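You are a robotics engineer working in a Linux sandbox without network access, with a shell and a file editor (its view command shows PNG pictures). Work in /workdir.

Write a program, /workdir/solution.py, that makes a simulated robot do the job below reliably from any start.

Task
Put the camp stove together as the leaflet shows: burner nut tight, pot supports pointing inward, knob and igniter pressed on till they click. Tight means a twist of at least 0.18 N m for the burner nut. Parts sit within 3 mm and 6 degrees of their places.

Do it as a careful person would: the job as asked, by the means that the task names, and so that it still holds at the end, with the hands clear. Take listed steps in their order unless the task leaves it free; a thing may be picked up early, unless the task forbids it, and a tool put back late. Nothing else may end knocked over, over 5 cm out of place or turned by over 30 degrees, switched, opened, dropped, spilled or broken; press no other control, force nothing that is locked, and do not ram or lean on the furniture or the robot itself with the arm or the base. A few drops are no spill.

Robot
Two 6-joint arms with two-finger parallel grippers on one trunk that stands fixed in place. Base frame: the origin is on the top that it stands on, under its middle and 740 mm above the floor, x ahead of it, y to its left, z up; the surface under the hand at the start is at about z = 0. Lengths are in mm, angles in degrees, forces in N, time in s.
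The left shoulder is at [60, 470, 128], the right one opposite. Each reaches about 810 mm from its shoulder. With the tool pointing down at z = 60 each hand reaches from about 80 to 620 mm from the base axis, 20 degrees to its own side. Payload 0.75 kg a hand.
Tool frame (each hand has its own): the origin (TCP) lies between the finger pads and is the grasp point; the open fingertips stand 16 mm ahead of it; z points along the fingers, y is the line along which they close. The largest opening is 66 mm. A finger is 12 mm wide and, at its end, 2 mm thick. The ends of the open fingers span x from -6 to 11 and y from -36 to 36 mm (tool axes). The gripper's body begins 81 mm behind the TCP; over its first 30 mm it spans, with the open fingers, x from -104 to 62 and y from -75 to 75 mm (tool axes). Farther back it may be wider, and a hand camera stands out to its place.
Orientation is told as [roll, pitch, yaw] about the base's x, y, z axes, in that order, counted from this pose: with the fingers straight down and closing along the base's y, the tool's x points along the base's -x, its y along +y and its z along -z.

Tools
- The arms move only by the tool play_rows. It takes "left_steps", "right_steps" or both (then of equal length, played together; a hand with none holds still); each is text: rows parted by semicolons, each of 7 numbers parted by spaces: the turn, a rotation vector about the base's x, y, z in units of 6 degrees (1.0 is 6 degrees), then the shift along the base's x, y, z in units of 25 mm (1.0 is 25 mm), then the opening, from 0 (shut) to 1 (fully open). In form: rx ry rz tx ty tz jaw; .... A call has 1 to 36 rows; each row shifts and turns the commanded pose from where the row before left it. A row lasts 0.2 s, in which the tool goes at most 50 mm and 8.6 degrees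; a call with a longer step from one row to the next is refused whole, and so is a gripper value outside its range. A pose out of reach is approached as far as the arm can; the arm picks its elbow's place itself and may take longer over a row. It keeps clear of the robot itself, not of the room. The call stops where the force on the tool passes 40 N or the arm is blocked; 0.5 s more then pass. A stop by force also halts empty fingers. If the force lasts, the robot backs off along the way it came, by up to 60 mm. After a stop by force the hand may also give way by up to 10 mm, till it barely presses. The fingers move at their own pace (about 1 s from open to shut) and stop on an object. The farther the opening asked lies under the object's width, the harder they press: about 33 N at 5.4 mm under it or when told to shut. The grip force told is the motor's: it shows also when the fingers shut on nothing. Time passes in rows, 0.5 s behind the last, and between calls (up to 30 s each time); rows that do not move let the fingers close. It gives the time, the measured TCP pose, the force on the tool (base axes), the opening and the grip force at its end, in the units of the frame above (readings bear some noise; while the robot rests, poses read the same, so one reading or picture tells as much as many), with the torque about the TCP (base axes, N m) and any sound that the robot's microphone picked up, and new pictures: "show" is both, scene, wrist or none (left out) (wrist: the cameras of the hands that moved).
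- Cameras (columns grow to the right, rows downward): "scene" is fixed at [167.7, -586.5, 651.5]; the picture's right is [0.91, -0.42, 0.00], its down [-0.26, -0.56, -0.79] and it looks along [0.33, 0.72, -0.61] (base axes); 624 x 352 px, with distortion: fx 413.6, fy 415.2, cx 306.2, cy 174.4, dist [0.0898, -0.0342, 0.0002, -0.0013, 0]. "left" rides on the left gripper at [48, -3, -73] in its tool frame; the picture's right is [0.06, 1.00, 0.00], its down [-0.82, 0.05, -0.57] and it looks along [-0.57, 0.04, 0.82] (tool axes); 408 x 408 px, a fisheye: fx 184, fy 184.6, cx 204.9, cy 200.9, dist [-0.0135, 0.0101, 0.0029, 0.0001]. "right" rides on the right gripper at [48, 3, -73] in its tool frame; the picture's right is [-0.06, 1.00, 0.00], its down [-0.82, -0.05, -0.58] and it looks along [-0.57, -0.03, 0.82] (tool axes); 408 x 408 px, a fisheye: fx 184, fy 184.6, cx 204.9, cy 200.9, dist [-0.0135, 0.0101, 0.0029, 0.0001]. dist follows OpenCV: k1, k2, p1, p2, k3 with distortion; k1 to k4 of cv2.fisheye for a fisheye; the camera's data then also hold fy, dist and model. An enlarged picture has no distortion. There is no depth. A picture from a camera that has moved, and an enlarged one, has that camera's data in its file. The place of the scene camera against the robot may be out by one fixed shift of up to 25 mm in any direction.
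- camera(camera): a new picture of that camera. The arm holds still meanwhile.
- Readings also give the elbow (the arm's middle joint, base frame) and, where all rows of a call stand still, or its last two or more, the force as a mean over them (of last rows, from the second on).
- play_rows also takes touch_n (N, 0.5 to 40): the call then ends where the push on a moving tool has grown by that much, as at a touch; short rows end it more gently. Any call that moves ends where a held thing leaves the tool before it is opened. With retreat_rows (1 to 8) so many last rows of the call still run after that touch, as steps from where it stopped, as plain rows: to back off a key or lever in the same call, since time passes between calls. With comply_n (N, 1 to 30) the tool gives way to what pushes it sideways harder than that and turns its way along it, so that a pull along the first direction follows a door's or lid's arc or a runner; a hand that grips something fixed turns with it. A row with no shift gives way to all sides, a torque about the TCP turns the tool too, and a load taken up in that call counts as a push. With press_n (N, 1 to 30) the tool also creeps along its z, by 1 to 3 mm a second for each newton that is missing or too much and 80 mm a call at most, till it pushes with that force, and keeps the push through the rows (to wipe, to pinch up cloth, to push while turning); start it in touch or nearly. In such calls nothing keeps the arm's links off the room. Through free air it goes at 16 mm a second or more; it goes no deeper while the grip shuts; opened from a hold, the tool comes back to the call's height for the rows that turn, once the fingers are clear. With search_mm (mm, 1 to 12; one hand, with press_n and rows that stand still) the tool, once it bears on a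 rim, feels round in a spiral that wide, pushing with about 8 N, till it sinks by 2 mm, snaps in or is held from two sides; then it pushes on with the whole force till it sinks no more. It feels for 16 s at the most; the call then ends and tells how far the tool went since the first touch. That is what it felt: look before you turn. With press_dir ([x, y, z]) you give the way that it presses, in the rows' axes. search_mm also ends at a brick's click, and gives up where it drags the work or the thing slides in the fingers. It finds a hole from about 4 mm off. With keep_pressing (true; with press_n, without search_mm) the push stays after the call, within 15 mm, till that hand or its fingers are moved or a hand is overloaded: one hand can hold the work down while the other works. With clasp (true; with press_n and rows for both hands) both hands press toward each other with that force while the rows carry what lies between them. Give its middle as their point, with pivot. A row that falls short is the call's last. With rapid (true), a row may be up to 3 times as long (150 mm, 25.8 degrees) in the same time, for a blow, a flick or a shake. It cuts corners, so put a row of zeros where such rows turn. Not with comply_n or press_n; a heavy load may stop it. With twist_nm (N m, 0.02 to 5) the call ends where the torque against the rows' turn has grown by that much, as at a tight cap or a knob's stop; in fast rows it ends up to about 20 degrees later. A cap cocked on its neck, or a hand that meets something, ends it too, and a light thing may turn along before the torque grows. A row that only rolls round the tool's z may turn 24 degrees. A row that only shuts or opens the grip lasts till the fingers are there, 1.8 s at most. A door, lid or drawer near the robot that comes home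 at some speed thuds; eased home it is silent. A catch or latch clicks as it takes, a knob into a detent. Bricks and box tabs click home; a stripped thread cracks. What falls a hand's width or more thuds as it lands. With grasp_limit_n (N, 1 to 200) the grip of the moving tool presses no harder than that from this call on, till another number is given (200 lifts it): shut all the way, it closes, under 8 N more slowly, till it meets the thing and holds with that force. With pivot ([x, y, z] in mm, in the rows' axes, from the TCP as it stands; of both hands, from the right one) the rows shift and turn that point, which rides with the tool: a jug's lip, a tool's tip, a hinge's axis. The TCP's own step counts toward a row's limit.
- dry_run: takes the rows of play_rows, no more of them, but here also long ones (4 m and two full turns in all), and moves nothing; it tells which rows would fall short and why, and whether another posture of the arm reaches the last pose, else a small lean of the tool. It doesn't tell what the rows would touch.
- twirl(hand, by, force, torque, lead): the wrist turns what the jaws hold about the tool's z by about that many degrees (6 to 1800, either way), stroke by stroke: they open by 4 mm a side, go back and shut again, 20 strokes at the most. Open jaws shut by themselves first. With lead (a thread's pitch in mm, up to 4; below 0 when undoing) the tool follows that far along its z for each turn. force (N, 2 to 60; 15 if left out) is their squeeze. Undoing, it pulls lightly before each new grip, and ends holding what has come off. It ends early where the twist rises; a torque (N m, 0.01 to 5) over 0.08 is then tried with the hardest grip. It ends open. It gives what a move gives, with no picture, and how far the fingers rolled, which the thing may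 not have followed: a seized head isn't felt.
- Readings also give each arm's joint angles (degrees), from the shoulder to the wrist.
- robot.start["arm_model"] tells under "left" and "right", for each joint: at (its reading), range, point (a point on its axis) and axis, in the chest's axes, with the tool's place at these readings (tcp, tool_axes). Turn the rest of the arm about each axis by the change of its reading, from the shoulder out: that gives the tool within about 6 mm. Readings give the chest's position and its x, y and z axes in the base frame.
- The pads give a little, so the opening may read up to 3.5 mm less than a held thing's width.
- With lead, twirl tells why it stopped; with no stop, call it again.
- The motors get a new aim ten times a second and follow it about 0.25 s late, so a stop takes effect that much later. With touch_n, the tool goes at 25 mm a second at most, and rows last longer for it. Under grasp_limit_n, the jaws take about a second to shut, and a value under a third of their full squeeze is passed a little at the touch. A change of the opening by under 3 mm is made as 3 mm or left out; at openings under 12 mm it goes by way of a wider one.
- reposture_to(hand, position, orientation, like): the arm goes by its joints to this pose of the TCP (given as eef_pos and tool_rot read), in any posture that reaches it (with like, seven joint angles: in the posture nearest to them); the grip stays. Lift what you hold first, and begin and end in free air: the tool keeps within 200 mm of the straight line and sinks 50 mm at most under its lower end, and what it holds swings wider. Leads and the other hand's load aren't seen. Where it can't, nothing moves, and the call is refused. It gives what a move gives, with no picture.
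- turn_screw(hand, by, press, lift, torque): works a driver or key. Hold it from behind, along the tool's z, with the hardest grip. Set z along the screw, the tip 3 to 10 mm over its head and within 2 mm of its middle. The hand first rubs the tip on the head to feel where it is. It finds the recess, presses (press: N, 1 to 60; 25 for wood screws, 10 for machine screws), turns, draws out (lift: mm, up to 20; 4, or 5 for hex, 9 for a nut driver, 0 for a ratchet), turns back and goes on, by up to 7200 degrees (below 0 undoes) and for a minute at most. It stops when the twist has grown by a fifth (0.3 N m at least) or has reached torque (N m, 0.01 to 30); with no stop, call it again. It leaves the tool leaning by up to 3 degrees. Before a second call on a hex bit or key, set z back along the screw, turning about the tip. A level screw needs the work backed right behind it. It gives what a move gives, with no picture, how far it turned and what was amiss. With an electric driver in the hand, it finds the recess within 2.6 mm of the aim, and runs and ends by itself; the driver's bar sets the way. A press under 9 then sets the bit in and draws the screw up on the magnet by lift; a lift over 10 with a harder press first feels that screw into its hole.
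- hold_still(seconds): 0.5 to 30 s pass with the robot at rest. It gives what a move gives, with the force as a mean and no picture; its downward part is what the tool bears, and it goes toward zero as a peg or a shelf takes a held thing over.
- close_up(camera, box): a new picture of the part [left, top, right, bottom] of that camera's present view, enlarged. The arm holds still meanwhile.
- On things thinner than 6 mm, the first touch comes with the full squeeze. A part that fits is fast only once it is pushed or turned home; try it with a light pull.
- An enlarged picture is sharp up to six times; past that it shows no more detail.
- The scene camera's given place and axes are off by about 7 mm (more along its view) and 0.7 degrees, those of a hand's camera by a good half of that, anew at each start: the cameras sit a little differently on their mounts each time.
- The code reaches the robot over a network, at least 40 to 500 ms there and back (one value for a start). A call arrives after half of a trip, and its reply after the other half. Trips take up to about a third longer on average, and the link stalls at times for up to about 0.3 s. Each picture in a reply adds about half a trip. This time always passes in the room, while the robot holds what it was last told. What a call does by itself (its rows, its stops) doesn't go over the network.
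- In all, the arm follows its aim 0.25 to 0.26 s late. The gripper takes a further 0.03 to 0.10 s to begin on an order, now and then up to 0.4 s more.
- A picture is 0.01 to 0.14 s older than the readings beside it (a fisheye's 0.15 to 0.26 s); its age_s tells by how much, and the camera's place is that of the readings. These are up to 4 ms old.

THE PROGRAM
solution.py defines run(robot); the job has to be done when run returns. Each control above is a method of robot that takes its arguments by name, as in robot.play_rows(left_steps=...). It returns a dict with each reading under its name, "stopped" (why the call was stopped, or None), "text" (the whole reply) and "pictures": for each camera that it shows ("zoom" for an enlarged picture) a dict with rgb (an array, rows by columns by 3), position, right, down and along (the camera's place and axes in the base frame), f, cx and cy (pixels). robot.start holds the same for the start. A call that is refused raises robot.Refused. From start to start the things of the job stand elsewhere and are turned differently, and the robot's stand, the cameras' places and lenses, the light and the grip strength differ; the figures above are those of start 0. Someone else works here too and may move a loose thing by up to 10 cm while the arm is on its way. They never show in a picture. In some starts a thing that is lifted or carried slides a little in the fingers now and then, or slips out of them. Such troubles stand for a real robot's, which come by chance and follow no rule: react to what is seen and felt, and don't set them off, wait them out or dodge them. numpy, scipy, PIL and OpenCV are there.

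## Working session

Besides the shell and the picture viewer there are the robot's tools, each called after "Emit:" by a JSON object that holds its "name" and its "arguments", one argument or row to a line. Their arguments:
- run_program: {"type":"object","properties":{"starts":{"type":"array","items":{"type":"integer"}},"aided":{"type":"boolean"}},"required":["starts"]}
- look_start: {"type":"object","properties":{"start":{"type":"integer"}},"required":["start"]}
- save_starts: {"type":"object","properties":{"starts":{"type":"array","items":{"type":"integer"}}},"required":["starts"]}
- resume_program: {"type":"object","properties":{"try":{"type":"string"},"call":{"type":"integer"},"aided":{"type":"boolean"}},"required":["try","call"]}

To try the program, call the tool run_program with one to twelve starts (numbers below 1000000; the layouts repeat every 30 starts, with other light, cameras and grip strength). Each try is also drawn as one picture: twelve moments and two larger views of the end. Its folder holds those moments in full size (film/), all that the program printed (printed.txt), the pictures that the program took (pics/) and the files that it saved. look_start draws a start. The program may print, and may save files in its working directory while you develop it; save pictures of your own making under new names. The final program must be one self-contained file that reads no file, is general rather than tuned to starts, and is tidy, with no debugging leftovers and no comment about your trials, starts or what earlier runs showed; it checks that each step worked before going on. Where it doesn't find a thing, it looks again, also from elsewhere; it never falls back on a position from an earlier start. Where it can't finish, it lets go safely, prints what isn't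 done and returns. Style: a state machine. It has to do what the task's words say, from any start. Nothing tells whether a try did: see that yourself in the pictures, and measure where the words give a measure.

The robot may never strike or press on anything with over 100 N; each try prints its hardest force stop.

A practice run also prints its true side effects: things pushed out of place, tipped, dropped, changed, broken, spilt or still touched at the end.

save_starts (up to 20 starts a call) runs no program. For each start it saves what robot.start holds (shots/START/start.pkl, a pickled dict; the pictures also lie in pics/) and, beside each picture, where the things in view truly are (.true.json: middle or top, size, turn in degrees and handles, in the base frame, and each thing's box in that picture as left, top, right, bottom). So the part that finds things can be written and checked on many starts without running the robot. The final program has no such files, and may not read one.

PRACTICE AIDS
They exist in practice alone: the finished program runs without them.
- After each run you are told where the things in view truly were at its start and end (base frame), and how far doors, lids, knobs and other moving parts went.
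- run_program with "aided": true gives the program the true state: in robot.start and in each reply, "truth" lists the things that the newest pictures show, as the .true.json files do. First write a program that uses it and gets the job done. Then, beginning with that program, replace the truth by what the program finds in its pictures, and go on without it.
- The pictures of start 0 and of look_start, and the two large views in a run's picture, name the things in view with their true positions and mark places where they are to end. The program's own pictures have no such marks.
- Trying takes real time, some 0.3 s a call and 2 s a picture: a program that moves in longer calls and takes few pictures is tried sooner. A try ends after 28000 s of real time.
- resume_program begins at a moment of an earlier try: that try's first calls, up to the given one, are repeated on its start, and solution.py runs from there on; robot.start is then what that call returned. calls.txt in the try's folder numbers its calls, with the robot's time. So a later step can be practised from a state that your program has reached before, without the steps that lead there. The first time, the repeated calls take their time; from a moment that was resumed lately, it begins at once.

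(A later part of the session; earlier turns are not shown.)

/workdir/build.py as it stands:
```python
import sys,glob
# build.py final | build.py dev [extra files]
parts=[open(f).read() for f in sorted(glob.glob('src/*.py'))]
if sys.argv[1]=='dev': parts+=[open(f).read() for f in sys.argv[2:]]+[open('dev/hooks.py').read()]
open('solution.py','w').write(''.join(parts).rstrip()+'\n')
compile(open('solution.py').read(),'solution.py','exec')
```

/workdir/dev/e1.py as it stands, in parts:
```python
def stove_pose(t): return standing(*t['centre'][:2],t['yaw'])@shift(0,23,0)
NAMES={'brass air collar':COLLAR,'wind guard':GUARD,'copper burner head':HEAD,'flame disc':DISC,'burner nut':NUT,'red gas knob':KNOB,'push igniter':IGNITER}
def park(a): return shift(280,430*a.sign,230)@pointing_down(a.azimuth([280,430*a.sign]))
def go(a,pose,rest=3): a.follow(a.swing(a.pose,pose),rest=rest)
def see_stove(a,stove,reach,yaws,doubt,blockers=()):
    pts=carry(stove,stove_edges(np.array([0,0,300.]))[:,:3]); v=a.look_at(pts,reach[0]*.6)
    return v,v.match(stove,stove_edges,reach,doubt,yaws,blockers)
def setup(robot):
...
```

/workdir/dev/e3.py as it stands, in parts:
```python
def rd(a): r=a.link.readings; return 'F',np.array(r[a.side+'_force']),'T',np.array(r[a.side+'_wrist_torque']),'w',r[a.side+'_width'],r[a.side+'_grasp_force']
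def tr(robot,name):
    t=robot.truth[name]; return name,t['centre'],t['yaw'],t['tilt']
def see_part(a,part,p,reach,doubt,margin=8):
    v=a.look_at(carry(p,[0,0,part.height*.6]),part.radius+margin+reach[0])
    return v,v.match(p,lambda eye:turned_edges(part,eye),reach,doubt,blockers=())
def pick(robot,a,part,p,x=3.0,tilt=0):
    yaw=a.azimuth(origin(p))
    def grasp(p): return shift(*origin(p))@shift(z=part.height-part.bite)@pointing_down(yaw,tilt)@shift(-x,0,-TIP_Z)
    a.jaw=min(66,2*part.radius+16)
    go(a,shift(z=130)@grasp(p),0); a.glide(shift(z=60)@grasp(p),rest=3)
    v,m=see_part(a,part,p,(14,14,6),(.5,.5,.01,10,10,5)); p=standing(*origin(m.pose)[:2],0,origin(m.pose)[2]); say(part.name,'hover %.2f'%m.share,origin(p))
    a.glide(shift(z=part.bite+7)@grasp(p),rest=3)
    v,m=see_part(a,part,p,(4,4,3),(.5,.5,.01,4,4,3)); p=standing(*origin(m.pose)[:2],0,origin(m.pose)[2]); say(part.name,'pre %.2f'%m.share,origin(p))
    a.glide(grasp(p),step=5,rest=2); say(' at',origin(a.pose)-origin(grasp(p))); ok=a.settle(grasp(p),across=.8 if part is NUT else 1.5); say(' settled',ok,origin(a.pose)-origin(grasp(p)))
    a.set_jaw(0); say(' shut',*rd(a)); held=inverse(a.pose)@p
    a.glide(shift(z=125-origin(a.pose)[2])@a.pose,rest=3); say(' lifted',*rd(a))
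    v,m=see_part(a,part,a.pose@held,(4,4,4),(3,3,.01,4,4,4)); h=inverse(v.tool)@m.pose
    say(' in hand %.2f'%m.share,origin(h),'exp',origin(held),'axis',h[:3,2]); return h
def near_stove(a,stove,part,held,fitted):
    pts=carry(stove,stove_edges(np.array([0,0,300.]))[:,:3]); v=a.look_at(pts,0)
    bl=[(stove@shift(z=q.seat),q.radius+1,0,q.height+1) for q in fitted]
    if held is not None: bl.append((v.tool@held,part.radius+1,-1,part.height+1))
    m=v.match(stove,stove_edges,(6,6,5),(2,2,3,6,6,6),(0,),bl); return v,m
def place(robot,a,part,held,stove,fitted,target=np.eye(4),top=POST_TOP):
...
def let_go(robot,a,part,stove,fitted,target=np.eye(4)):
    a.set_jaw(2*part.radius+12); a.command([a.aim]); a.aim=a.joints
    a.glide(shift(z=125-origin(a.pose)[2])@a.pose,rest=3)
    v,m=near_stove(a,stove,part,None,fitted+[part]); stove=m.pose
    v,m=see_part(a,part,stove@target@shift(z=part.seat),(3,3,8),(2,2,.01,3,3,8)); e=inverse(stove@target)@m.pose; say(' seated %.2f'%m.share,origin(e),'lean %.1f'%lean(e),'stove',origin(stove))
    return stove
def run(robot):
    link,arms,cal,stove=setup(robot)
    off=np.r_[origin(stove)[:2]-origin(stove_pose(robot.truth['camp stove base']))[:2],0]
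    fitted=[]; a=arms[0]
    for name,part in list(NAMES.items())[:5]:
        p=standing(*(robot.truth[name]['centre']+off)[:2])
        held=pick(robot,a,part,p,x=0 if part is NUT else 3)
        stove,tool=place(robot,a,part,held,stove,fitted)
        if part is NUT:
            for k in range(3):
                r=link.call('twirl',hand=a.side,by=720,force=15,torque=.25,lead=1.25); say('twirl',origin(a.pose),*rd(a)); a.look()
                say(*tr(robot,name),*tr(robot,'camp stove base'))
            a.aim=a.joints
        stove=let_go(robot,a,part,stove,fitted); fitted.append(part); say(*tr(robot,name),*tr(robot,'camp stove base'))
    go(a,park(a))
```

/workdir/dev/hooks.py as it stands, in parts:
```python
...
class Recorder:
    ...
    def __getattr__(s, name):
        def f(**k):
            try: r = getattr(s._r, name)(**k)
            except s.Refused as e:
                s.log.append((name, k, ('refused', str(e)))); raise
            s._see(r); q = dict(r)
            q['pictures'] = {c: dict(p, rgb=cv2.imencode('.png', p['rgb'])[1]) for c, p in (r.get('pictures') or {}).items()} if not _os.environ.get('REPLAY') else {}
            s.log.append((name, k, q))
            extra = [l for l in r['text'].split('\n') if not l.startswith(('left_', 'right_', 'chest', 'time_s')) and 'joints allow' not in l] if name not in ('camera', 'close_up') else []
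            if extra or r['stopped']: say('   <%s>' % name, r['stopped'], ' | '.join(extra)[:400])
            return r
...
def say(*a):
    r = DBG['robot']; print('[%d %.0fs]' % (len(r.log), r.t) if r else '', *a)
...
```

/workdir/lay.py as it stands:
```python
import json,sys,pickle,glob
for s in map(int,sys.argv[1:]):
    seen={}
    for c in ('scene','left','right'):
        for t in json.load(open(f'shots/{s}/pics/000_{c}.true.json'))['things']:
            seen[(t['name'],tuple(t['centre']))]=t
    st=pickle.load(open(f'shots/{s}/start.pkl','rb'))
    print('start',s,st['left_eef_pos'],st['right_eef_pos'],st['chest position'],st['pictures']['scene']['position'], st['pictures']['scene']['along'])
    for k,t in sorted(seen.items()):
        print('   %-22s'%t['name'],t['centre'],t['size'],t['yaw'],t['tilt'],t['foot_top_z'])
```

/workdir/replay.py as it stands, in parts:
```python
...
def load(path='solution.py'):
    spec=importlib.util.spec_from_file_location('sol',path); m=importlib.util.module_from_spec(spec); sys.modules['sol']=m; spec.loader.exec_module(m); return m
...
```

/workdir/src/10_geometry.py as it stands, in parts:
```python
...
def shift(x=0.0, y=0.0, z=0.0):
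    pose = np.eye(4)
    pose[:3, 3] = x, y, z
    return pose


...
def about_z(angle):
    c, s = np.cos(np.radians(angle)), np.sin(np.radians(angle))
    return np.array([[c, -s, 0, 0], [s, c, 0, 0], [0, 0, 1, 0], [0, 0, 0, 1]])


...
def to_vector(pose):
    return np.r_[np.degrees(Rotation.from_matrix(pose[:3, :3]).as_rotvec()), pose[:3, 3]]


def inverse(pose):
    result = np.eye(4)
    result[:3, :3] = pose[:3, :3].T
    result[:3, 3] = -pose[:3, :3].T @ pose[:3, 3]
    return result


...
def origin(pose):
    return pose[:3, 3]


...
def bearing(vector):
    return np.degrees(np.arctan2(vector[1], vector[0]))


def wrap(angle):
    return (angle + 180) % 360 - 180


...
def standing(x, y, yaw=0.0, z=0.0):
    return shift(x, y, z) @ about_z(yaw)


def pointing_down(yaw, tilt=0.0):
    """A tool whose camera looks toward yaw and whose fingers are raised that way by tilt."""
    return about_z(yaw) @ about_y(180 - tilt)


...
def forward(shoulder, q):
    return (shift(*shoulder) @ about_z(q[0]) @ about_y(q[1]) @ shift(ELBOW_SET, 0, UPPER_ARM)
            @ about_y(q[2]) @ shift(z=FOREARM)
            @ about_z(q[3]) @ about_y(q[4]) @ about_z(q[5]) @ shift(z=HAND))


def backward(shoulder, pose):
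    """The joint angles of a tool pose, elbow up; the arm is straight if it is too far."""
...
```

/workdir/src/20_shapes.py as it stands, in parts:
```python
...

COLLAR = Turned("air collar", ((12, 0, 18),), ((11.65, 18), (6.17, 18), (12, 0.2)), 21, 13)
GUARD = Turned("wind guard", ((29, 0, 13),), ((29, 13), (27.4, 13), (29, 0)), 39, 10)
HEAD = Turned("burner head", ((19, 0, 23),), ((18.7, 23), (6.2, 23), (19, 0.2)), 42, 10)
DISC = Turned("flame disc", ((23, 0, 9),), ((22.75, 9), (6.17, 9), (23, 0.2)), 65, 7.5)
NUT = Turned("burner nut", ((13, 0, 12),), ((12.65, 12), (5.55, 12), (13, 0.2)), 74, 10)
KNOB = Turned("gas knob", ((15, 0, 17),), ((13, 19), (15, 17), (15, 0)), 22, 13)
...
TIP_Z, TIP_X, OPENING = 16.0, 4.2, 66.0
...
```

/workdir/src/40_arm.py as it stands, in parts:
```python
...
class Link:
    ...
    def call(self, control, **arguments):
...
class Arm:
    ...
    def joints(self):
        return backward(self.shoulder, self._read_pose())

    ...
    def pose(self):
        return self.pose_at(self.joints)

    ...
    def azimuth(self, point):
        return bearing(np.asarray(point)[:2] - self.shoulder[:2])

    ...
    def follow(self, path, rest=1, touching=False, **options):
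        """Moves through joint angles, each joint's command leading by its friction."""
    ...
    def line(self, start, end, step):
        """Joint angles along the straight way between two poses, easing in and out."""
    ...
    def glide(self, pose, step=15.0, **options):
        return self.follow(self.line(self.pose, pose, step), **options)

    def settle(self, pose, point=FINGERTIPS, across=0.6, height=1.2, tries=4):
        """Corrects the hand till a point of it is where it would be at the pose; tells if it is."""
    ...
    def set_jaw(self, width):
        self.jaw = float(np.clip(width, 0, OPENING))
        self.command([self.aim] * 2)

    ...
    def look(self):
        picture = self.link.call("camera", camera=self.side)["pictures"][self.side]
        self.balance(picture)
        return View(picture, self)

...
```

```bash
cd /workdir && sed -i "s/'chest', 'time_s'))/'chest', 'time_s', 'stops so far'))/" dev/hooks.py && grep -v "<play_rows> None stops" runs/007_start11/printed.txt | sed -n 11,75p | cut -c1-220
```

```text
[25 53s] air collar hover 0.85 [247.45 178.49  -1.02]
[27 55s] air collar pre 0.00 [247.45 178.49  -1.02]
[28 58s]  at [ 0.16  0.27 -0.09]
[28 58s]  settled True [ 0.16  0.27 -0.09]
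[29 59s]  shut F [-0.6  0.8  2.7] T [ 0.11  0.04 -0.03] w 0.0 25.6
[30 62s]  lifted F [ 0.5 -1.4 -4.1] T [-0.18 -0.12 -0.01] w 0.0 26.2
[31 62s]  in hand 0.07 [-0.29  0.44 17.73] exp [ 2.75  0.94 20.7 ] axis [-0.01 -0.01 -1.  ]
[33 66s]  stove 0.93 188 [341.62  -1.03   0.1 ] [-0.02  0.12] 0.10529633982976466
[35 68s]  near 0.92 186 [-0.54 -0.76 85.19] lean 0.5 stove [341.82  -0.63  -0.13] lean 0.1
[38 70s]  near 0.92 186 [-0.31  0.34 90.13] lean 0.3 stove [341.64  -0.78  -0.13] lean 0.1
[39 73s]  entered [-1.15  0.84 83.57] F [ 3.6 -5.2 11.1] T [0.15 0.16 0.  ] w 0.0 25.7
[40 76s]    <play_rows> stopped in row 10 (left hand): the force on the tool passed its limit at 48 N (the readings are from after the stop); the commanded pose is now the measured one stops so far: 1, the hardest at 48 
[40 76s]  down [-0.69  1.5  83.71] F [-2.2  3.7 -1.8] T [-0.19 -0.07 -0.02] w 0.0 0.1
[45 80s]  seated 0.09 [ 2.5  0.8 25.4] lean 0.6 stove [341.69  -0.93  -0.07]
[45 80s] brass air collar [205.0, 225.0, 9.0] -126.0 0 camp stove base [307.0, 0.0, 43.0] -90.0 0
[48 85s] wind guard hover 0.87 [473.3  294.1   -1.63]
[50 88s] wind guard pre 0.83 [473.16 293.88  -1.49]
[51 90s]  at [-0.36  0.37 -0.17]
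[51 90s]  settled True [-0.36  0.37 -0.17]
[52 91s]  shut F [-0.8 -0.5  5.2] T [-0.13 -0.01  0.01] w 56.8 33.0
[53 94s]  lifted F [ 0.9 -0.2 -4.1] T [-0.07 -0.19  0.  ] w 56.8 32.4
[54 94s]  in hand 0.81 [ 2.39  0.1  18.42] exp [ 2.35 -0.21 18.42] axis [ 0.  0. -1.]
[56 98s]  stove 0.92 176 [341.77  -1.08   0.01] [-0.03  0.09] 0.08301902332731403
[58 100s]  near 0.92 171 [ 0.21 -0.24 86.79] lean 0.3 stove [341.39  -1.03   0.16] lean 0.1
[59 102s]  entered [-0.22  0.44 77.22] F [  7.1 -10.6   1. ] T [ 0.15  0.16 -0.01] w 56.8 33.2
[60 106s]  down [ 0.17  0.11 42.19] F [-0.3 -0.9  2.4] T [0.13 0.14 0.03] w 56.8 33.1
[65 110s]  seated 0.56 [ 0.79  1.2  22.76] lean 5.4 stove [341.77  -0.95   0.11]
[65 110s] wind guard [330.0, 0.0, 29.0] 26.0 0 camp stove base [307.0, 0.0, 43.0] -90.0 0
[68 116s] burner head hover 0.83 [272.43 291.12  -0.2 ]
[70 118s] burner head pre 0.83 [272.46 290.87  -0.43]
[71 121s]  at [ 0.88 -0.14  0.38]
[71 121s]  settled True [ 0.88 -0.14  0.38]
[72 122s]  shut F [ 1.1 -0.9  4.3] T [-0.14  0.1   0.  ] w 35.6 32.6
[73 125s]  lifted F [ 0.3 -1.  -4.2] T [-0.06 -0.15 -0.02] w 35.6 32.1
[74 125s]  in hand 0.89 [ 3.49  0.09 28.45] exp [ 3.43 -0.73 28.13] axis [-0.  0. -1.]
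[76 129s]  stove 0.93 184 [341.82  -1.25   0.13] [-0.02  0.03] 0.03525576751638339
[78 131s]  near 0.92 182 [-0.91  1.45 83.49] lean 0.2 stove [341.52  -1.26  -0.01] lean 0.1
[83 136s]  near 0.92 183 [ 1.04 -0.06 90.02] lean 0.3 stove [341.57  -1.13   0.05] lean 0.1
[86 139s]  near 0.92 182 [ 0.04  0.29 89.77] lean 0.1 stove [341.52  -1.23   0.07] lean 0.0
[87 141s]  entered [ 0.65  0.62 76.71] F [  7.5 -12.4  -0.2] T [ 0.18  0.12 -0.03] w 35.6 32.7
[88 144s]  down [ 0.55  0.15 45.77] F [-1.3  0.5  2.1] T [ 0.18  0.13 -0.02] w 35.6 33.1
[93 149s]  seated 0.38 [ 0.3   0.34 33.14] lean 0.7 stove [341.68  -1.11  -0.14]
[93 149s] copper burner head [330.0, 0.0, 37.0] 14.0 0 camp stove base [307.0, 0.0, 43.0] -90.0 0
[96 154s] flame disc hover 0.88 [357.47 170.55  -0.75]
[98 156s] flame disc pre 0.83 [357.3  170.54  -0.88]
[99 158s]  at [-1.13  0.31 -0.32]
[99 158s]  settled True [-1.13  0.31 -0.32]
[100 160s]  shut F [ 0.  -0.7  5.7] T [0.2 0.  0. ] w 45.2 33.1
[101 163s]  lifted F [ 1.7 -1.8 -4.2] T [-0.15 -0.13  0.  ] w 45.2 33.1
[102 163s]  in hand 0.86 [ 2.09  0.1  16.62] exp [ 1.95  0.82 16.39] axis [-0.01  0.   -1.  ]
[104 166s]  stove 0.93 183 [341.64  -1.09   0.11] [-0.01  0.09] 0.08243930584784295
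[106 168s]  near 0.92 177 [-0.8   0.72 86.89] lean 0.4 stove [341.53  -0.96  -0.09] lean 0.1
[111 173s]  near 0.92 179 [ 0.29  0.33 88.91] lean 0.0 stove [341.45  -0.8   -0.03] lean 0.0
[112 175s]  entered [ 0.4  -0.58 80.83] F [ 5.5 -8.9  0.6] T [ 0.18  0.09 -0.01] w 45.2 32.5
[113 177s]  down [-0.07 -0.65 65.28] F [ 3.9 -7.   1.3] T [0.14 0.07 0.02] w 45.2 32.9
[118 181s]  seated 0.33 [-1.89  0.09 59.07] lean 1.7 stove [341.59  -0.86  -0.2 ]
[118 181s] flame disc [330.0, 0.0, 53.0] 33.0 0 camp stove base [307.0, 0.0, 43.0] -90.0 0
[121 186s] burner nut hover 0.90 [421.93 118.42  -1.53]
[123 188s] burner nut pre 0.86 [421.74 118.35  -1.42]
[124 190s]  at [0.42 0.13 0.55]
[124 190s]  settled True [0.42 0.13 0.55]
[125 192s]  shut F [ 1.2 -0.5  4.6] T [0.19 0.02 0.04] w 23.8 32.9
[126 195s]  lifted F [ 1.4 -1.7 -5.1] T [-0.2  -0.12  0.02] w 23.8 32.9
[127 195s]  in hand 0.97 [-0.43  0.16 17.38] exp [-0.33 -0.62 17.73] axis [ 0.  0. -1.]
[129 197s]  stove 0.93 186 [341.57  -1.07   0.06] [-0.03  0.1 ] 0.0919084057169571
```

View /workdir/runs/007_start11/film.png

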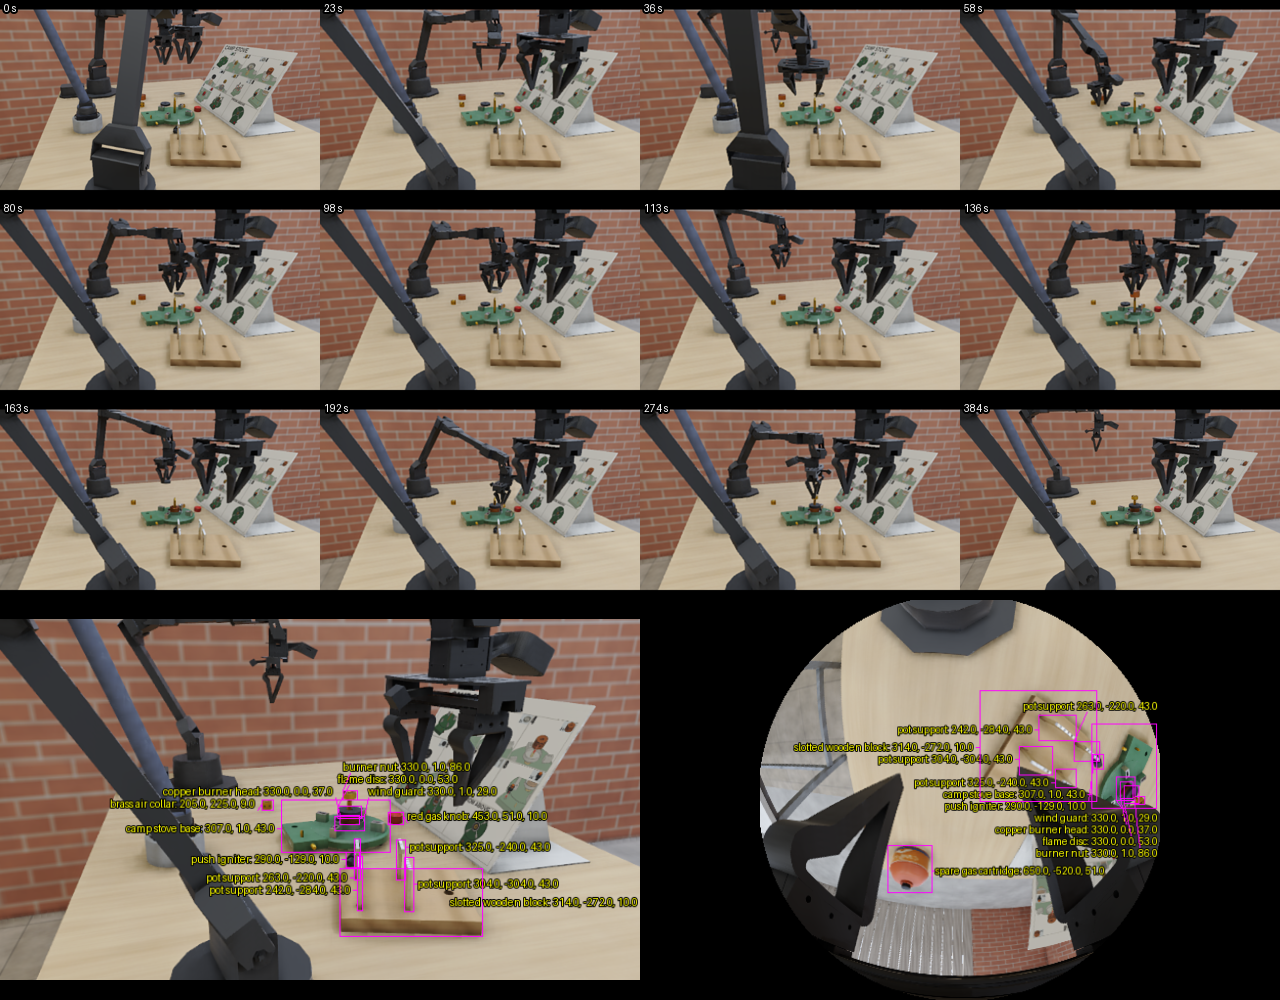

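```bash
cd /workdir && cat > calls.py <<'EOF'
import pickle,sys
d=pickle.load(open(sys.argv[1]+'/log.pkl','rb'))
for i in range(int(sys.argv[2])-1,int(sys.argv[3])):
    n,k,r=d['log'][i]; side=k.get('hand') or k.get('camera') or ('left' if 'left_steps' in k else 'right')
    print(i+1,n,{a:(str(b)[:60]) for a,b in k.items()})
    if not isinstance(r,tuple): print('    ',' | '.join(l for l in r['text'].split('\n') if not l.startswith(('chest','right' if side=='left' else 'left',side+'_elbow'))))
EOF
python3 calls.py runs/007_start11 135 141; python3 calls.py runs/007_start11 40 40; ls runs/007_start11/pics | tail -12
```

```text
135 play_rows {'left_steps': '0.1740 0.0988 0.0272 0.0409 0.0573 -0.5289 0.0000;0.0000 -0.'}
     time_s: 205.1 | left_eef_pos: [335.7, 10.3, 101.4] | left_tool_rot: [-0.6, 2.6, -57.3] | left_force: [2.5, -2.7, 14.4] | left_mean force: [1.69, -3.38, 14.59] | left_wrist_torque: [0.23, 0.1, 0.0] | left_width: 23.8 | left_grasp_force: 33.4 | left_joint angles: [58.8, 42.1, 0.0, 49.8, 0.6, 90.7, 1.4] | left joints allow a turn about the tool's z of: [170.0, -170.0] | stops so far: 1, the hardest at 48 N
136 twirl {'hand': 'left', 'by': '720', 'force': '15', 'torque': '0.25', 'lead': '1.25'}
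     time_s: 273.7 | left_eef_pos: [336.0, 10.3, 108.5] | left_tool_rot: [-1.7, -3.9, 150.9] | left_force: [-2.1, 3.7, -1.2] | left_mean force: [-1.92, 2.98, -1.59] | left_wrist_torque: [-0.09, -0.04, 0.02] | left_width: 58.2 | left_grasp_force: 0.1 | left_joint angles: [58.9, 43.8, 0.0, 45.3, 0.5, 95.0, -150.3] | stops so far: 1, the hardest at 48 N | fingers rolled: 487.0 | strokes: 7
137 camera {'camera': 'left'}
     taken
138 twirl {'hand': 'left', 'by': '720', 'force': '15', 'torque': '0.25', 'lead': '1.25'}
     time_s: 301.8 | left_eef_pos: [336.1, 10.7, 108.8] | left_tool_rot: [0.2, -4.2, 125.7] | left_force: [0.1, 0.3, 0.7] | left_wrist_torque: [0.02, -0.03, -0.03] | left_width: 24.8 | left_grasp_force: 16.4 | left_joint angles: [58.8, 43.8, 0.0, 45.4, 0.5, 95.0, -175.5] | stops so far: 1, the hardest at 48 N | fingers rolled: 3.0 | strokes: 3 | stopped: the arm has no room for the strokes
139 camera {'camera': 'left'}
     taken
140 twirl {'hand': 'left', 'by': '720', 'force': '15', 'torque': '0.25', 'lead': '1.25'}
     time_s: 367.8 | left_eef_pos: [334.0, 9.1, 108.8] | left_tool_rot: [0.3, -4.0, 125.9] | left_force: [0.1, -0.5, 0.3] | left_mean force: [0.73, -0.77, 0.48] | left_wrist_torque: [0.07, 0.06, 0.0] | left_width: 39.2 | left_grasp_force: 0.1 | left_joint angles: [59.0, 43.6, 0.0, 45.7, 0.6, 94.6, -175.1] | stops so far: 1, the hardest at 48 N | fingers rolled: 235.0 | strokes: 5
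141 camera {'camera': 'left'}
     taken
40 play_rows {'left_steps': '-0.0193 0.0313 -0.0037 -0.0337 -0.0194 -0.0776 0.0000;0.0000'}
     time_s: 75.6 | left_eef_pos: [337.5, 11.7, 103.3] | left_tool_rot: [-1.2, 0.7, -57.0] | left_force: [-2.2, 3.7, -1.8] | left_wrist_torque: [-0.19, -0.07, -0.02] | left_width: 0.0 | left_grasp_force: 0.1 | left_joint angles: [58.3, 40.1, 0.0, 53.0, 1.2, 87.7, 1.2] | left joints allow a turn about the tool's z of: [170.0, -170.0] | stops so far: 1, the hardest at 48 N | stopped in row 10 (left hand): the force on the tool passed its limit at 48 N (the readings are from after the stop); the commanded pose is now the measured one
158_zoom.json
158_zoom.png
164_left.json
164_left.png
167_left.json
167_left.png
170_left.json
170_left.png
174_zoom.json
174_zoom.png
175_zoom.json
175_zoom.png
```

```bash
cd /workdir && python3 - <<'EOF'
s=open('src/20_shapes.py').read()
s=s.replace("(12, 0.2)), 21, 13)","(12, 0.2)), 22, 13)").replace("(29, 0)), 39, 10)","(29, 0)), 40, 10)").replace("(19, 0.2)), 42, 10)","(19, 0.2)), 43, 10)").replace("(23, 0.2)), 65, 7.5)","(23, 0.2)), 66, 7.5)").replace("(13, 0.2)), 74, 10)","(13, 0.2)), 75, 10)")
open('src/20_shapes.py','w').write(s)
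s=open('dev/e3.py').read()
s=s[:s.index('def run(robot)')]
s=s.replace("    a.glide(grasp(p),step=5,rest=2)","    if m.share<.5: a.glide(shift(z=125-origin(a.pose)[2])@a.pose,rest=3); a.look(); return None\n    a.glide(grasp(p),step=5,rest=2)")
s+='''
def fetch(robot,a,name,off):
    part=NAMES[name]
    while True:
        held=pick(robot,a,part,standing(*(robot.truth[name]['centre']+off)[:2]),x=0 if part is NUT else 3)
        if held is not None: return held
def roll(a,to,rate=20,**o):
    n=1+int(abs(to-a.aim[5])/rate); d=(to-a.aim[5])/n; z=forward(a.shoulder,a.aim)[:3,2]
    row=' '.join('%.4f'%x for x in np.r_[z*d/6,0,0,0,a.jaw/66]); rest='0 0 0 0 0 0 %.4f'%(a.jaw/66)
    r=a.link.call('play_rows',**{a.side+'_steps':';'.join([row]*n+[rest]*2)},**o); a.aim=a.aim.copy(); a.aim[5]=to
    if r['stopped']: a.aim=a.joints
    return r
'''
open('dev/e3.py','w').write(s)
EOF
cat > dev/e4.py <<'EOF'
def move_base(robot,a,stove,d,lift):
    yaw=bearing(stove[:3,0]); yaw=min((yaw,yaw+180),key=lambda y:abs(wrap(y-a.azimuth(origin(stove)))))
    def g(st): return shift(*origin(st))@shift(z=60)@pointing_down(yaw)@shift(-3,0,-TIP_Z)
    a.jaw=34; go(a,shift(z=60)@g(stove),3); v,m=near_stove(a,stove,None,None,[]); stove=m.pose; say('stove',m.share,origin(stove))
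    a.glide(g(stove),step=8,rest=2); a.settle(g(stove)); a.set_jaw(0); say('shut',*rd(a)); P=a.pose; held=inverse(P)@stove
    if lift:
        for z in (10,20,30):
            a.follow(a.line(shift(z=z-10)@P,shift(z=z)@P,4),rest=3,touching=True); v,m=near_stove(a,a.pose@held,None,None,[])
            say('lift',z,origin(a.pose)-origin(P),*rd(a),m.share,origin(m.pose),to_vector(m.pose)[:2],tr(robot,'camp stove base'))
    z=30*lift; Q=shift(*d)@P@about_z(-35)
    a.follow(a.line(shift(z=z)@P,shift(z=z)@Q,10),rest=3,touching=True); a.look(); say('moved',origin(a.pose)-origin(Q),*rd(a),tr(robot,'camp stove base'))
    if lift: a.follow(a.line(shift(z=z)@Q,Q,4),rest=3,touching=True); a.look(); say('down',origin(a.pose)-origin(Q),*rd(a),tr(robot,'camp stove base'))
    stove=a.pose@held; a.set_jaw(34); a.aim=a.joints; a.glide(shift(z=60)@a.pose,rest=3)
    v,m=see_stove(a,stove,(12,12,6),(-9,-6,-3,0,3,6,9),(3,3,10,10,10,6)); say('after',m.share,origin(m.pose),origin(stove),tr(robot,'camp stove base'))
    return m.pose
def run(robot):
    link,arms,cal,stove=setup(robot)
    off=np.r_[origin(stove)[:2]-origin(stove_pose(robot.truth['camp stove base']))[:2],0]
    fitted=[]; a=arms[0]
    if robot.truth['slotted wooden block']['centre'][1]>-250:
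        stove=move_base(robot,a,stove,(-45,20,0),0); stove=move_base(robot,a,stove,(-35,10,0),1); go(a,park(a)); return
    for name,part in list(NAMES.items())[:5]:
        held=fetch(robot,a,name,off)
        stove,tool=place(robot,a,part,held,stove,fitted)
        if part is NUT:
            for k in range(12):
                r=roll(a,150,16,twist_nm=.08); a.look(); say('stroke',a.joints[5].round(),origin(inverse(stove)@a.pose),*rd(a),*tr(robot,name),*tr(robot,'camp stove base'))
                stop=r['stopped']; a.set_jaw(36)
                if k==0: a.aim=a.joints
                roll(a,-150,22)
                v,m=near_stove(a,stove,None,None,fitted+[NUT]); stove=m.pose
                v,m=see_part(a,part,stove@shift(z=79),(3,3,5),(2,2,.01,3,3,8)); e=inverse(stove)@m.pose; say(' nut %.2f'%m.share,origin(e),'tcp',origin(inverse(stove)@a.pose))
                T=shift(*origin(stove))@shift(z=origin(e)[2]+12-9+16)@pointing_down(bearing(-a.pose[:3,0])); a.settle(T,np.eye(4),.7,1.5)
                a.set_jaw(0)
                if stop: break
            for press in (0,15):
                a.aim=a.aim+backward(a.shoulder,shift(z=-press)@forward(a.shoulder,a.aim))-backward(a.shoulder,forward(a.shoulder,a.aim)); a0=a.aim
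                if press: a.link.call('play_rows',**{a.side+'_steps':'0 0 0 0 0 -0.2 0;'*3+'0 0 0 0 0 0 0'})
                for k in range(9):
                    roll(a,a.aim[5]+5,3); a.look(); say('tight',press,a.aim[5].round(1),a.joints[5].round(1),*rd(a),robot.truth[name]['yaw'],robot.truth['camp stove base']['yaw'])
                    if abs(link.readings[a.side+'_wrist_torque'][2])>.4: break
            for k in range(9):
                roll(a,a.aim[5]-4,3); a.look(); say('undo',a.aim[5].round(1),a.joints[5].round(1),*rd(a),robot.truth[name]['yaw'],robot.truth['camp stove base']['yaw'])
        stove=let_go(robot,a,part,stove,fitted); fitted.append(part); say(*tr(robot,name),*tr(robot,'camp stove base'))
    go(a,park(a))
EOF
python3 build.py dev dev/e1.py dev/e3.py dev/e4.py; python3 lay.py 9 11 | grep block
```

```text
   slotted wooden block   [316.0, -229.0, 10.0] [150.0, 180.0, 20.0] -77.0 0 [0.0, 20.0]
   slotted wooden block   [314.0, -272.0, 10.0] [150.0, 180.0, 20.0] -108.0 0 [0.0, 20.0]
```

Emit:
{"name": "run_program", "arguments": {
  "starts": [9,11],
  "aided": true
}}

```text
start 9: the program ran to its end; ended at 112 s after 57 calls; force stops 0; side effects: none; picture: runs/008_start9/film.png
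truly, at the start (base frame, mm): camp stove base middle [291.0, -13.0, 43.0], turned -84.0 degrees; brass air collar middle [459.0, 19.0, 9.0], turned 74.0 degrees; wind guard middle [178.0, 244.0, 7.0], turned 178.0 degrees; copper burner head middle [84.0, 149.0, 12.0], turned -90.0 degrees; flame disc middle [437.0, 254.0, 5.0], turned 47.0 degrees; pot support middle [246.0, -210.0, 43.0], turned 103.0 degrees; pot support middle [261.0, -276.0, 43.0], turned -77.0 degrees; pot support middle [309.0, -196.0, 43.0], turned 103.0 degrees; pot support middle [324.0, -262.0, 43.0], turned -77.0 degrees; burner nut middle [457.0, -83.0, 6.0], turned 164.0 degrees; red gas knob middle [301.0, 289.0, 10.0], turned 94.0 degrees; push igniter middle [463.0, -144.0, 10.0], turned 122.0 degrees; slotted wooden block middle [316.0, -229.0, 10.0], turned -77.0 degrees; leaflet middle [629.0, -19.0, 133.0], turned -92.0 degrees
truly, at the end (base frame, mm): camp stove base middle [246.0, 14.0, 43.0], turned -49.0 degrees; brass air collar middle [459.0, 19.0, 9.0], turned 74.0 degrees; wind guard middle [178.0, 244.0, 7.0], turned 178.0 degrees; copper burner head middle [84.0, 149.0, 12.0], turned -90.0 degrees; flame disc middle [437.0, 254.0, 5.0], turned 47.0 degrees; pot support middle [246.0, -210.0, 43.0], turned 103.0 degrees; pot support middle [261.0, -276.0, 43.0], turned -77.0 degrees; pot support middle [309.0, -196.0, 43.0], turned 103.0 degrees; pot support middle [324.0, -262.0, 43.0], turned -77.0 degrees; burner nut middle [457.0, -83.0, 6.0], turned 164.0 degrees; red gas knob middle [301.0, 289.0, 10.0], turned 94.0 degrees; push igniter middle [463.0, -144.0, 10.0], turned 122.0 degrees; slotted wooden block middle [316.0, -229.0, 10.0], turned -77.0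 degrees; spare gas cartridge middle [650.0, -520.0, 51.0], turned -69.0 degrees
-0.    0.    0.   -0.  ] [319.5   -5.36 -86.31]
[8 16s] left share 0.86 210 res 0.5 [ 0.    0.19  0.    3.01  0.56 -3.2  -0.07  0.01 -0.05 -0.   -0.   -0.  ] [320.15  -4.33 -83.09]
[10 20s] left share 0.85 221 res 0.6 [-0.    0.21 -0.01  2.95  0.58 -3.18 -0.11  0.02 -0.05 -0.04  0.   -0.  ] [319.83  -4.59 -83.11]
[12 25s] left share 0.87 194 res 0.9 [ 0.    0.2   0.01  3.    0.5  -3.21 -0.12  0.08 -0.05 -0.1  -0.02  0.02] [320.32  -4.73 -83.09]
[15 33s] right share 0.95 240 res 0.2 [-0.89 -0.63  0.48  2.    1.52 -1.15 -0.05  0.02 -0.02  0.   -0.01 -0.  ] [309.77 -10.25 -84.39]
[17 37s] right share 0.82 207 res 1.1 [-0.75 -0.31 -0.05  1.77  1.89 -1.13 -0.26  0.01 -0.02  0.01  0.    0.01] [309.98 -10.32 -84.31]
[19 41s] right share 0.86 166 res 0.5 [-0.79 -0.25 -0.1   1.75  1.89 -1.22 -0.29 -0.   -0.02 -0.01  0.02  0.02] [310.41 -10.12 -84.25]
[21 46s] right share 0.94 248 res 1.3 [-0.72 -0.33 -0.06  1.69  2.01 -1.05 -0.29 -0.07 -0.02 -0.06  0.02  0.03] [309.83 -10.42 -84.32]
[24 55s] stove 0.9646162599453431 [310.52 -10.23  -0.29]
[30 66s] shut F [ 4.7 -7.1  0.1] T [0.24 0.03 0.01] w 8.7 32.8
[32 69s] moved [23.84 10.57 -0.84] F [11.6 -7.5  0.1] T [0.04 0.23 0.01] w 8.7 32.8 ('camp stove base', [272.0, 9.0, 43.0], -71.0, 0)
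[35 73s] after 0.2462952376807743 [288.93  16.55  -0.05] [289.1   21.25  -1.08] ('camp stove base', [271.0, 8.0, 43.0], -72.0, 0)
[37 76s] stove 0.2595385178285747 [289.    16.82  -0.11]
[43 87s] shut F [ 4.2 -7.7  0.4] T [0.3  0.09 0.01] w 8.7 32.7
[45 89s] lift 10 [-0.98  1.53  5.24] F [ -2.8   5.9 -12.2] T [-0.14 -0.2   0.04] w 8.7 33.2 0.20953059771098517 [290.19  17.91   4.84] [-0.06 -2.31] ('camp stove base', [271.0, 10.0, 47.0], -71.0, 3)
[47 92s] lift 20 [-0.92  1.83 11.75] F [ -2.    4.2 -13.6] T [-0.2  -0.24  0.02] w 8.7 33.2 0.15285808954934402 [295.9   17.36  15.79] [0.9 0.4] ('camp stove base', [272.0, 9.0, 53.0], -72.0, 5)
[49 94s] lift 30 [-0.08  0.19 22.04] F [ -2.2   4.3 -14. ] T [-0.16 -0.25  0.03] w 8.7 33.3 0.2055719091111429 [293.07  12.61  23.51] [ 1.16 -1.86] ('camp stove base', [273.0, 8.0, 63.0], -72.0, 5)
[51 98s] moved [4.22 2.21 8.98] F [ 10.1 -19.1 -10. ] T [ 0.15  0.04 -0.01] w 8.7 34.1 ('camp stove base', [246.0, 13.0, 49.0], -50.0, 4)
[53 102s] down [5.78 4.68 1.14] F [ 1.3  3.1 10.5] T [ 0.1   0.19 -0.09] w 8.7 32.3 ('camp stove base', [246.0, 14.0, 43.0], -49.0, 0)
[56 106s] after 0.28315759027949666 [258.93  30.22   0.01] [259.82  32.74   1.07] ('camp stove base', [246.0, 14.0, 43.0], -49.0, 0)
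cpu 6 s

start 11: the program ran to its end; ended at 394 s after 275 calls; force stops 0; side effects: none; picture: runs/008_start11/film.png
truly, at the start (base frame, mm): camp stove base middle [307.0, 0.0, 43.0], turned -90.0 degrees; brass air collar middle [236.0, 179.0, 9.0], turned -125.0 degrees; wind guard middle [462.0, 295.0, 7.0], turned 63.0 degrees; copper burner head middle [261.0, 292.0, 12.0], turned 34.0 degrees; flame disc middle [346.0, 172.0, 5.0], turned 48.0 degrees; pot support middle [263.0, -220.0, 43.0], turned 72.0 degrees; pot support middle [242.0, -284.0, 43.0], turned -108.0 degrees; pot support middle [325.0, -240.0, 43.0], turned 72.0 degrees; pot support middle [304.0, -304.0, 43.0], turned -108.0 degrees; burner nut middle [410.0, 120.0, 6.0], turned -40.0 degrees; red gas knob middle [453.0, 51.0, 10.0], turned 102.0 degrees; push igniter middle [290.0, -129.0, 10.0], turned 138.0 degrees; slotted wooden block middle [314.0, -272.0, 10.0], turned -108.0 degrees; leaflet middle [591.0, -16.0, 133.0], turned -91.0 degrees
truly, at the end (base frame, mm): camp stove base middle [319.0, -5.0, 43.0], turned -98.0 degrees; brass air collar middle [342.0, -8.0, 31.0], turned -138.0 degrees; wind guard middle [341.0, -8.0, 46.0], turned 88.0 degrees; copper burner head middle [342.0, -8.0, 54.0], turned 77.0 degrees; flame disc middle [342.0, -8.0, 70.0], turned 163.0 degrees; pot support middle [263.0, -220.0, 43.0], turned 72.0 degrees; pot support middle [242.0, -284.0, 43.0], turned -108.0 degrees; pot support middle [325.0, -240.0, 43.0], turned 72.0 degrees; pot support middle [304.0, -304.0, 43.0], turned -108.0 degrees; burner nut middle [342.0, -8.0, 81.0], turned -71.0 degrees; red gas knob middle [453.0, 51.0, 10.0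], turned 102.0 degrees; push igniter middle [290.0, -129.0, 10.0], turned 138.0 degrees; slotted wooden block middle [314.0, -272.0, 10.0], turned -108.0 degrees; spare gas cartridge middle [650.0, -520.0, 51.0], turned -69.0 degrees
0.5 F [-0.6 -0.1 -2.6] T [-0.09 -0.05  0.1 ] w 23.8 33.0 -53.0 -91.0
[228 353s] tight 0 -114.7 -115.7 F [-5.2  8.6 -6.1] T [-0.18 -0.12  0.15] w 23.8 32.6 -57.0 -91.0
[230 354s] tight 0 -109.7 -110.9 F [-6.   8.1 -6.7] T [-0.17 -0.16  0.15] w 23.8 32.9 -58.0 -91.0
[232 356s] tight 0 -104.7 -105.6 F [-4.4  5.1 -2.3] T [-0.03 -0.18  0.15] w 23.8 32.9 -62.0 -94.0
[235 359s] tight 15 -99.7 -100.6 F [ 0.  -1.8 11.4] T [0.36 0.2  0.15] w 23.6 32.7 -63.0 -94.0
[237 360s] tight 15 -94.7 -93.8 F [-6.7  7.4  4.8] T [ 0.23  0.07 -0.05] w 21.0 32.7 -62.0 -94.0
[239 362s] tight 15 -89.7 -89.8 F [-6.2  6.4  5.9] T [0.13 0.   0.07] w 20.4 32.4 -62.0 -94.0
[241 363s] tight 15 -84.7 -85.2 F [-12.   16.7  -0.8] T [-0.19 -0.04  0.15] w 19.8 33.1 -62.0 -94.0
[243 365s] tight 15 -79.7 -81.4 F [-10.6  15.7   1.4] T [-0.02 -0.07  0.37] w 19.8 32.8 -66.0 -94.0
[245 366s] tight 15 -74.7 -76.6 F [-11.   15.7  -0.2] T [-0.05 -0.05  0.4 ] w 19.8 33.4 -70.0 -95.0
[247 368s] tight 15 -69.7 -71.9 F [-11.9  16.7  -0.2] T [-0.06 -0.07  0.37] w 19.8 33.0 -74.0 -96.0
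[249 369s] tight 15 -64.7 -64.9 F [-10.3  13.7   2.7] T [-0.11 -0.03  0.14] w 18.4 32.7 -77.0 -97.0
[251 371s] tight 15 -59.7 -60.0 F [-11.9  17.3   0.3] T [-0.4  -0.01  0.12] w 15.6 32.9 -78.0 -98.0
[253 372s] undo -63.7 -61.8 F [-11.9  17.1  -0.3] T [-0.11 -0.08 -0.2 ] w 15.2 32.8 -78.0 -98.0
[255 374s] undo -67.7 -65.7 F [-3.2  2.8  6.5] T [ 0.22  0.19 -0.28] w 15.0 32.4 -76.0 -98.0
[257 375s] undo -71.7 -69.9 F [-3.   3.4  4.3] T [ 0.22  0.11 -0.19] w 15.0 33.4 -72.0 -98.0
[258 377s]    <play_rows> stopped in row 3 (left hand): the held thing left the tool; the commanded pose is now the measured one stopped in row 3 (left hand): the held thing left the tool; the commanded pose is now the measured one
[259 377s] undo -74.9 -74.9 F [-4.4  7.5 -2.2] T [-0.19 -0.08  0.03] w 0.0 25.0 -71.0 -98.0
[261 378s] undo -78.9 -78.7 F [ 3.7 -4.5  2.2] T [ 0.18  0.05 -0.01] w 0.0 25.2 -71.0 -98.0
[263 380s] undo -82.9 -82.5 F [-3.5  5.7 -1.9] T [-0.19 -0.07 -0.01] w 0.0 25.2 -71.0 -98.0
[265 382s] undo -86.9 -86.5 F [ 1.7 -3.4  0.9] T [ 0.14  0.05 -0.01] w 0.0 24.7 -71.0 -98.0
[267 383s] undo -90.9 -90.8 F [-4.4  6.  -2. ] T [-0.25 -0.04 -0.01] w 0.0 25.1 -71.0 -98.0
[269 385s] undo -94.9 -94.7 F [-6.   8.7 -2.8] T [-0.2  -0.06  0.02] w 0.0 25.1 -71.0 -98.0
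[274 389s]  seated 0.16 [-0.13  0.2  69.56] lean 0.8 stove [350.97  -2.07   0.24]
[274 389s] burner nut [342.0, -8.0, 81.0] -71.0 0 camp stove base [319.0, -5.0, 43.0] -98.0 0
cpu 12 s
```

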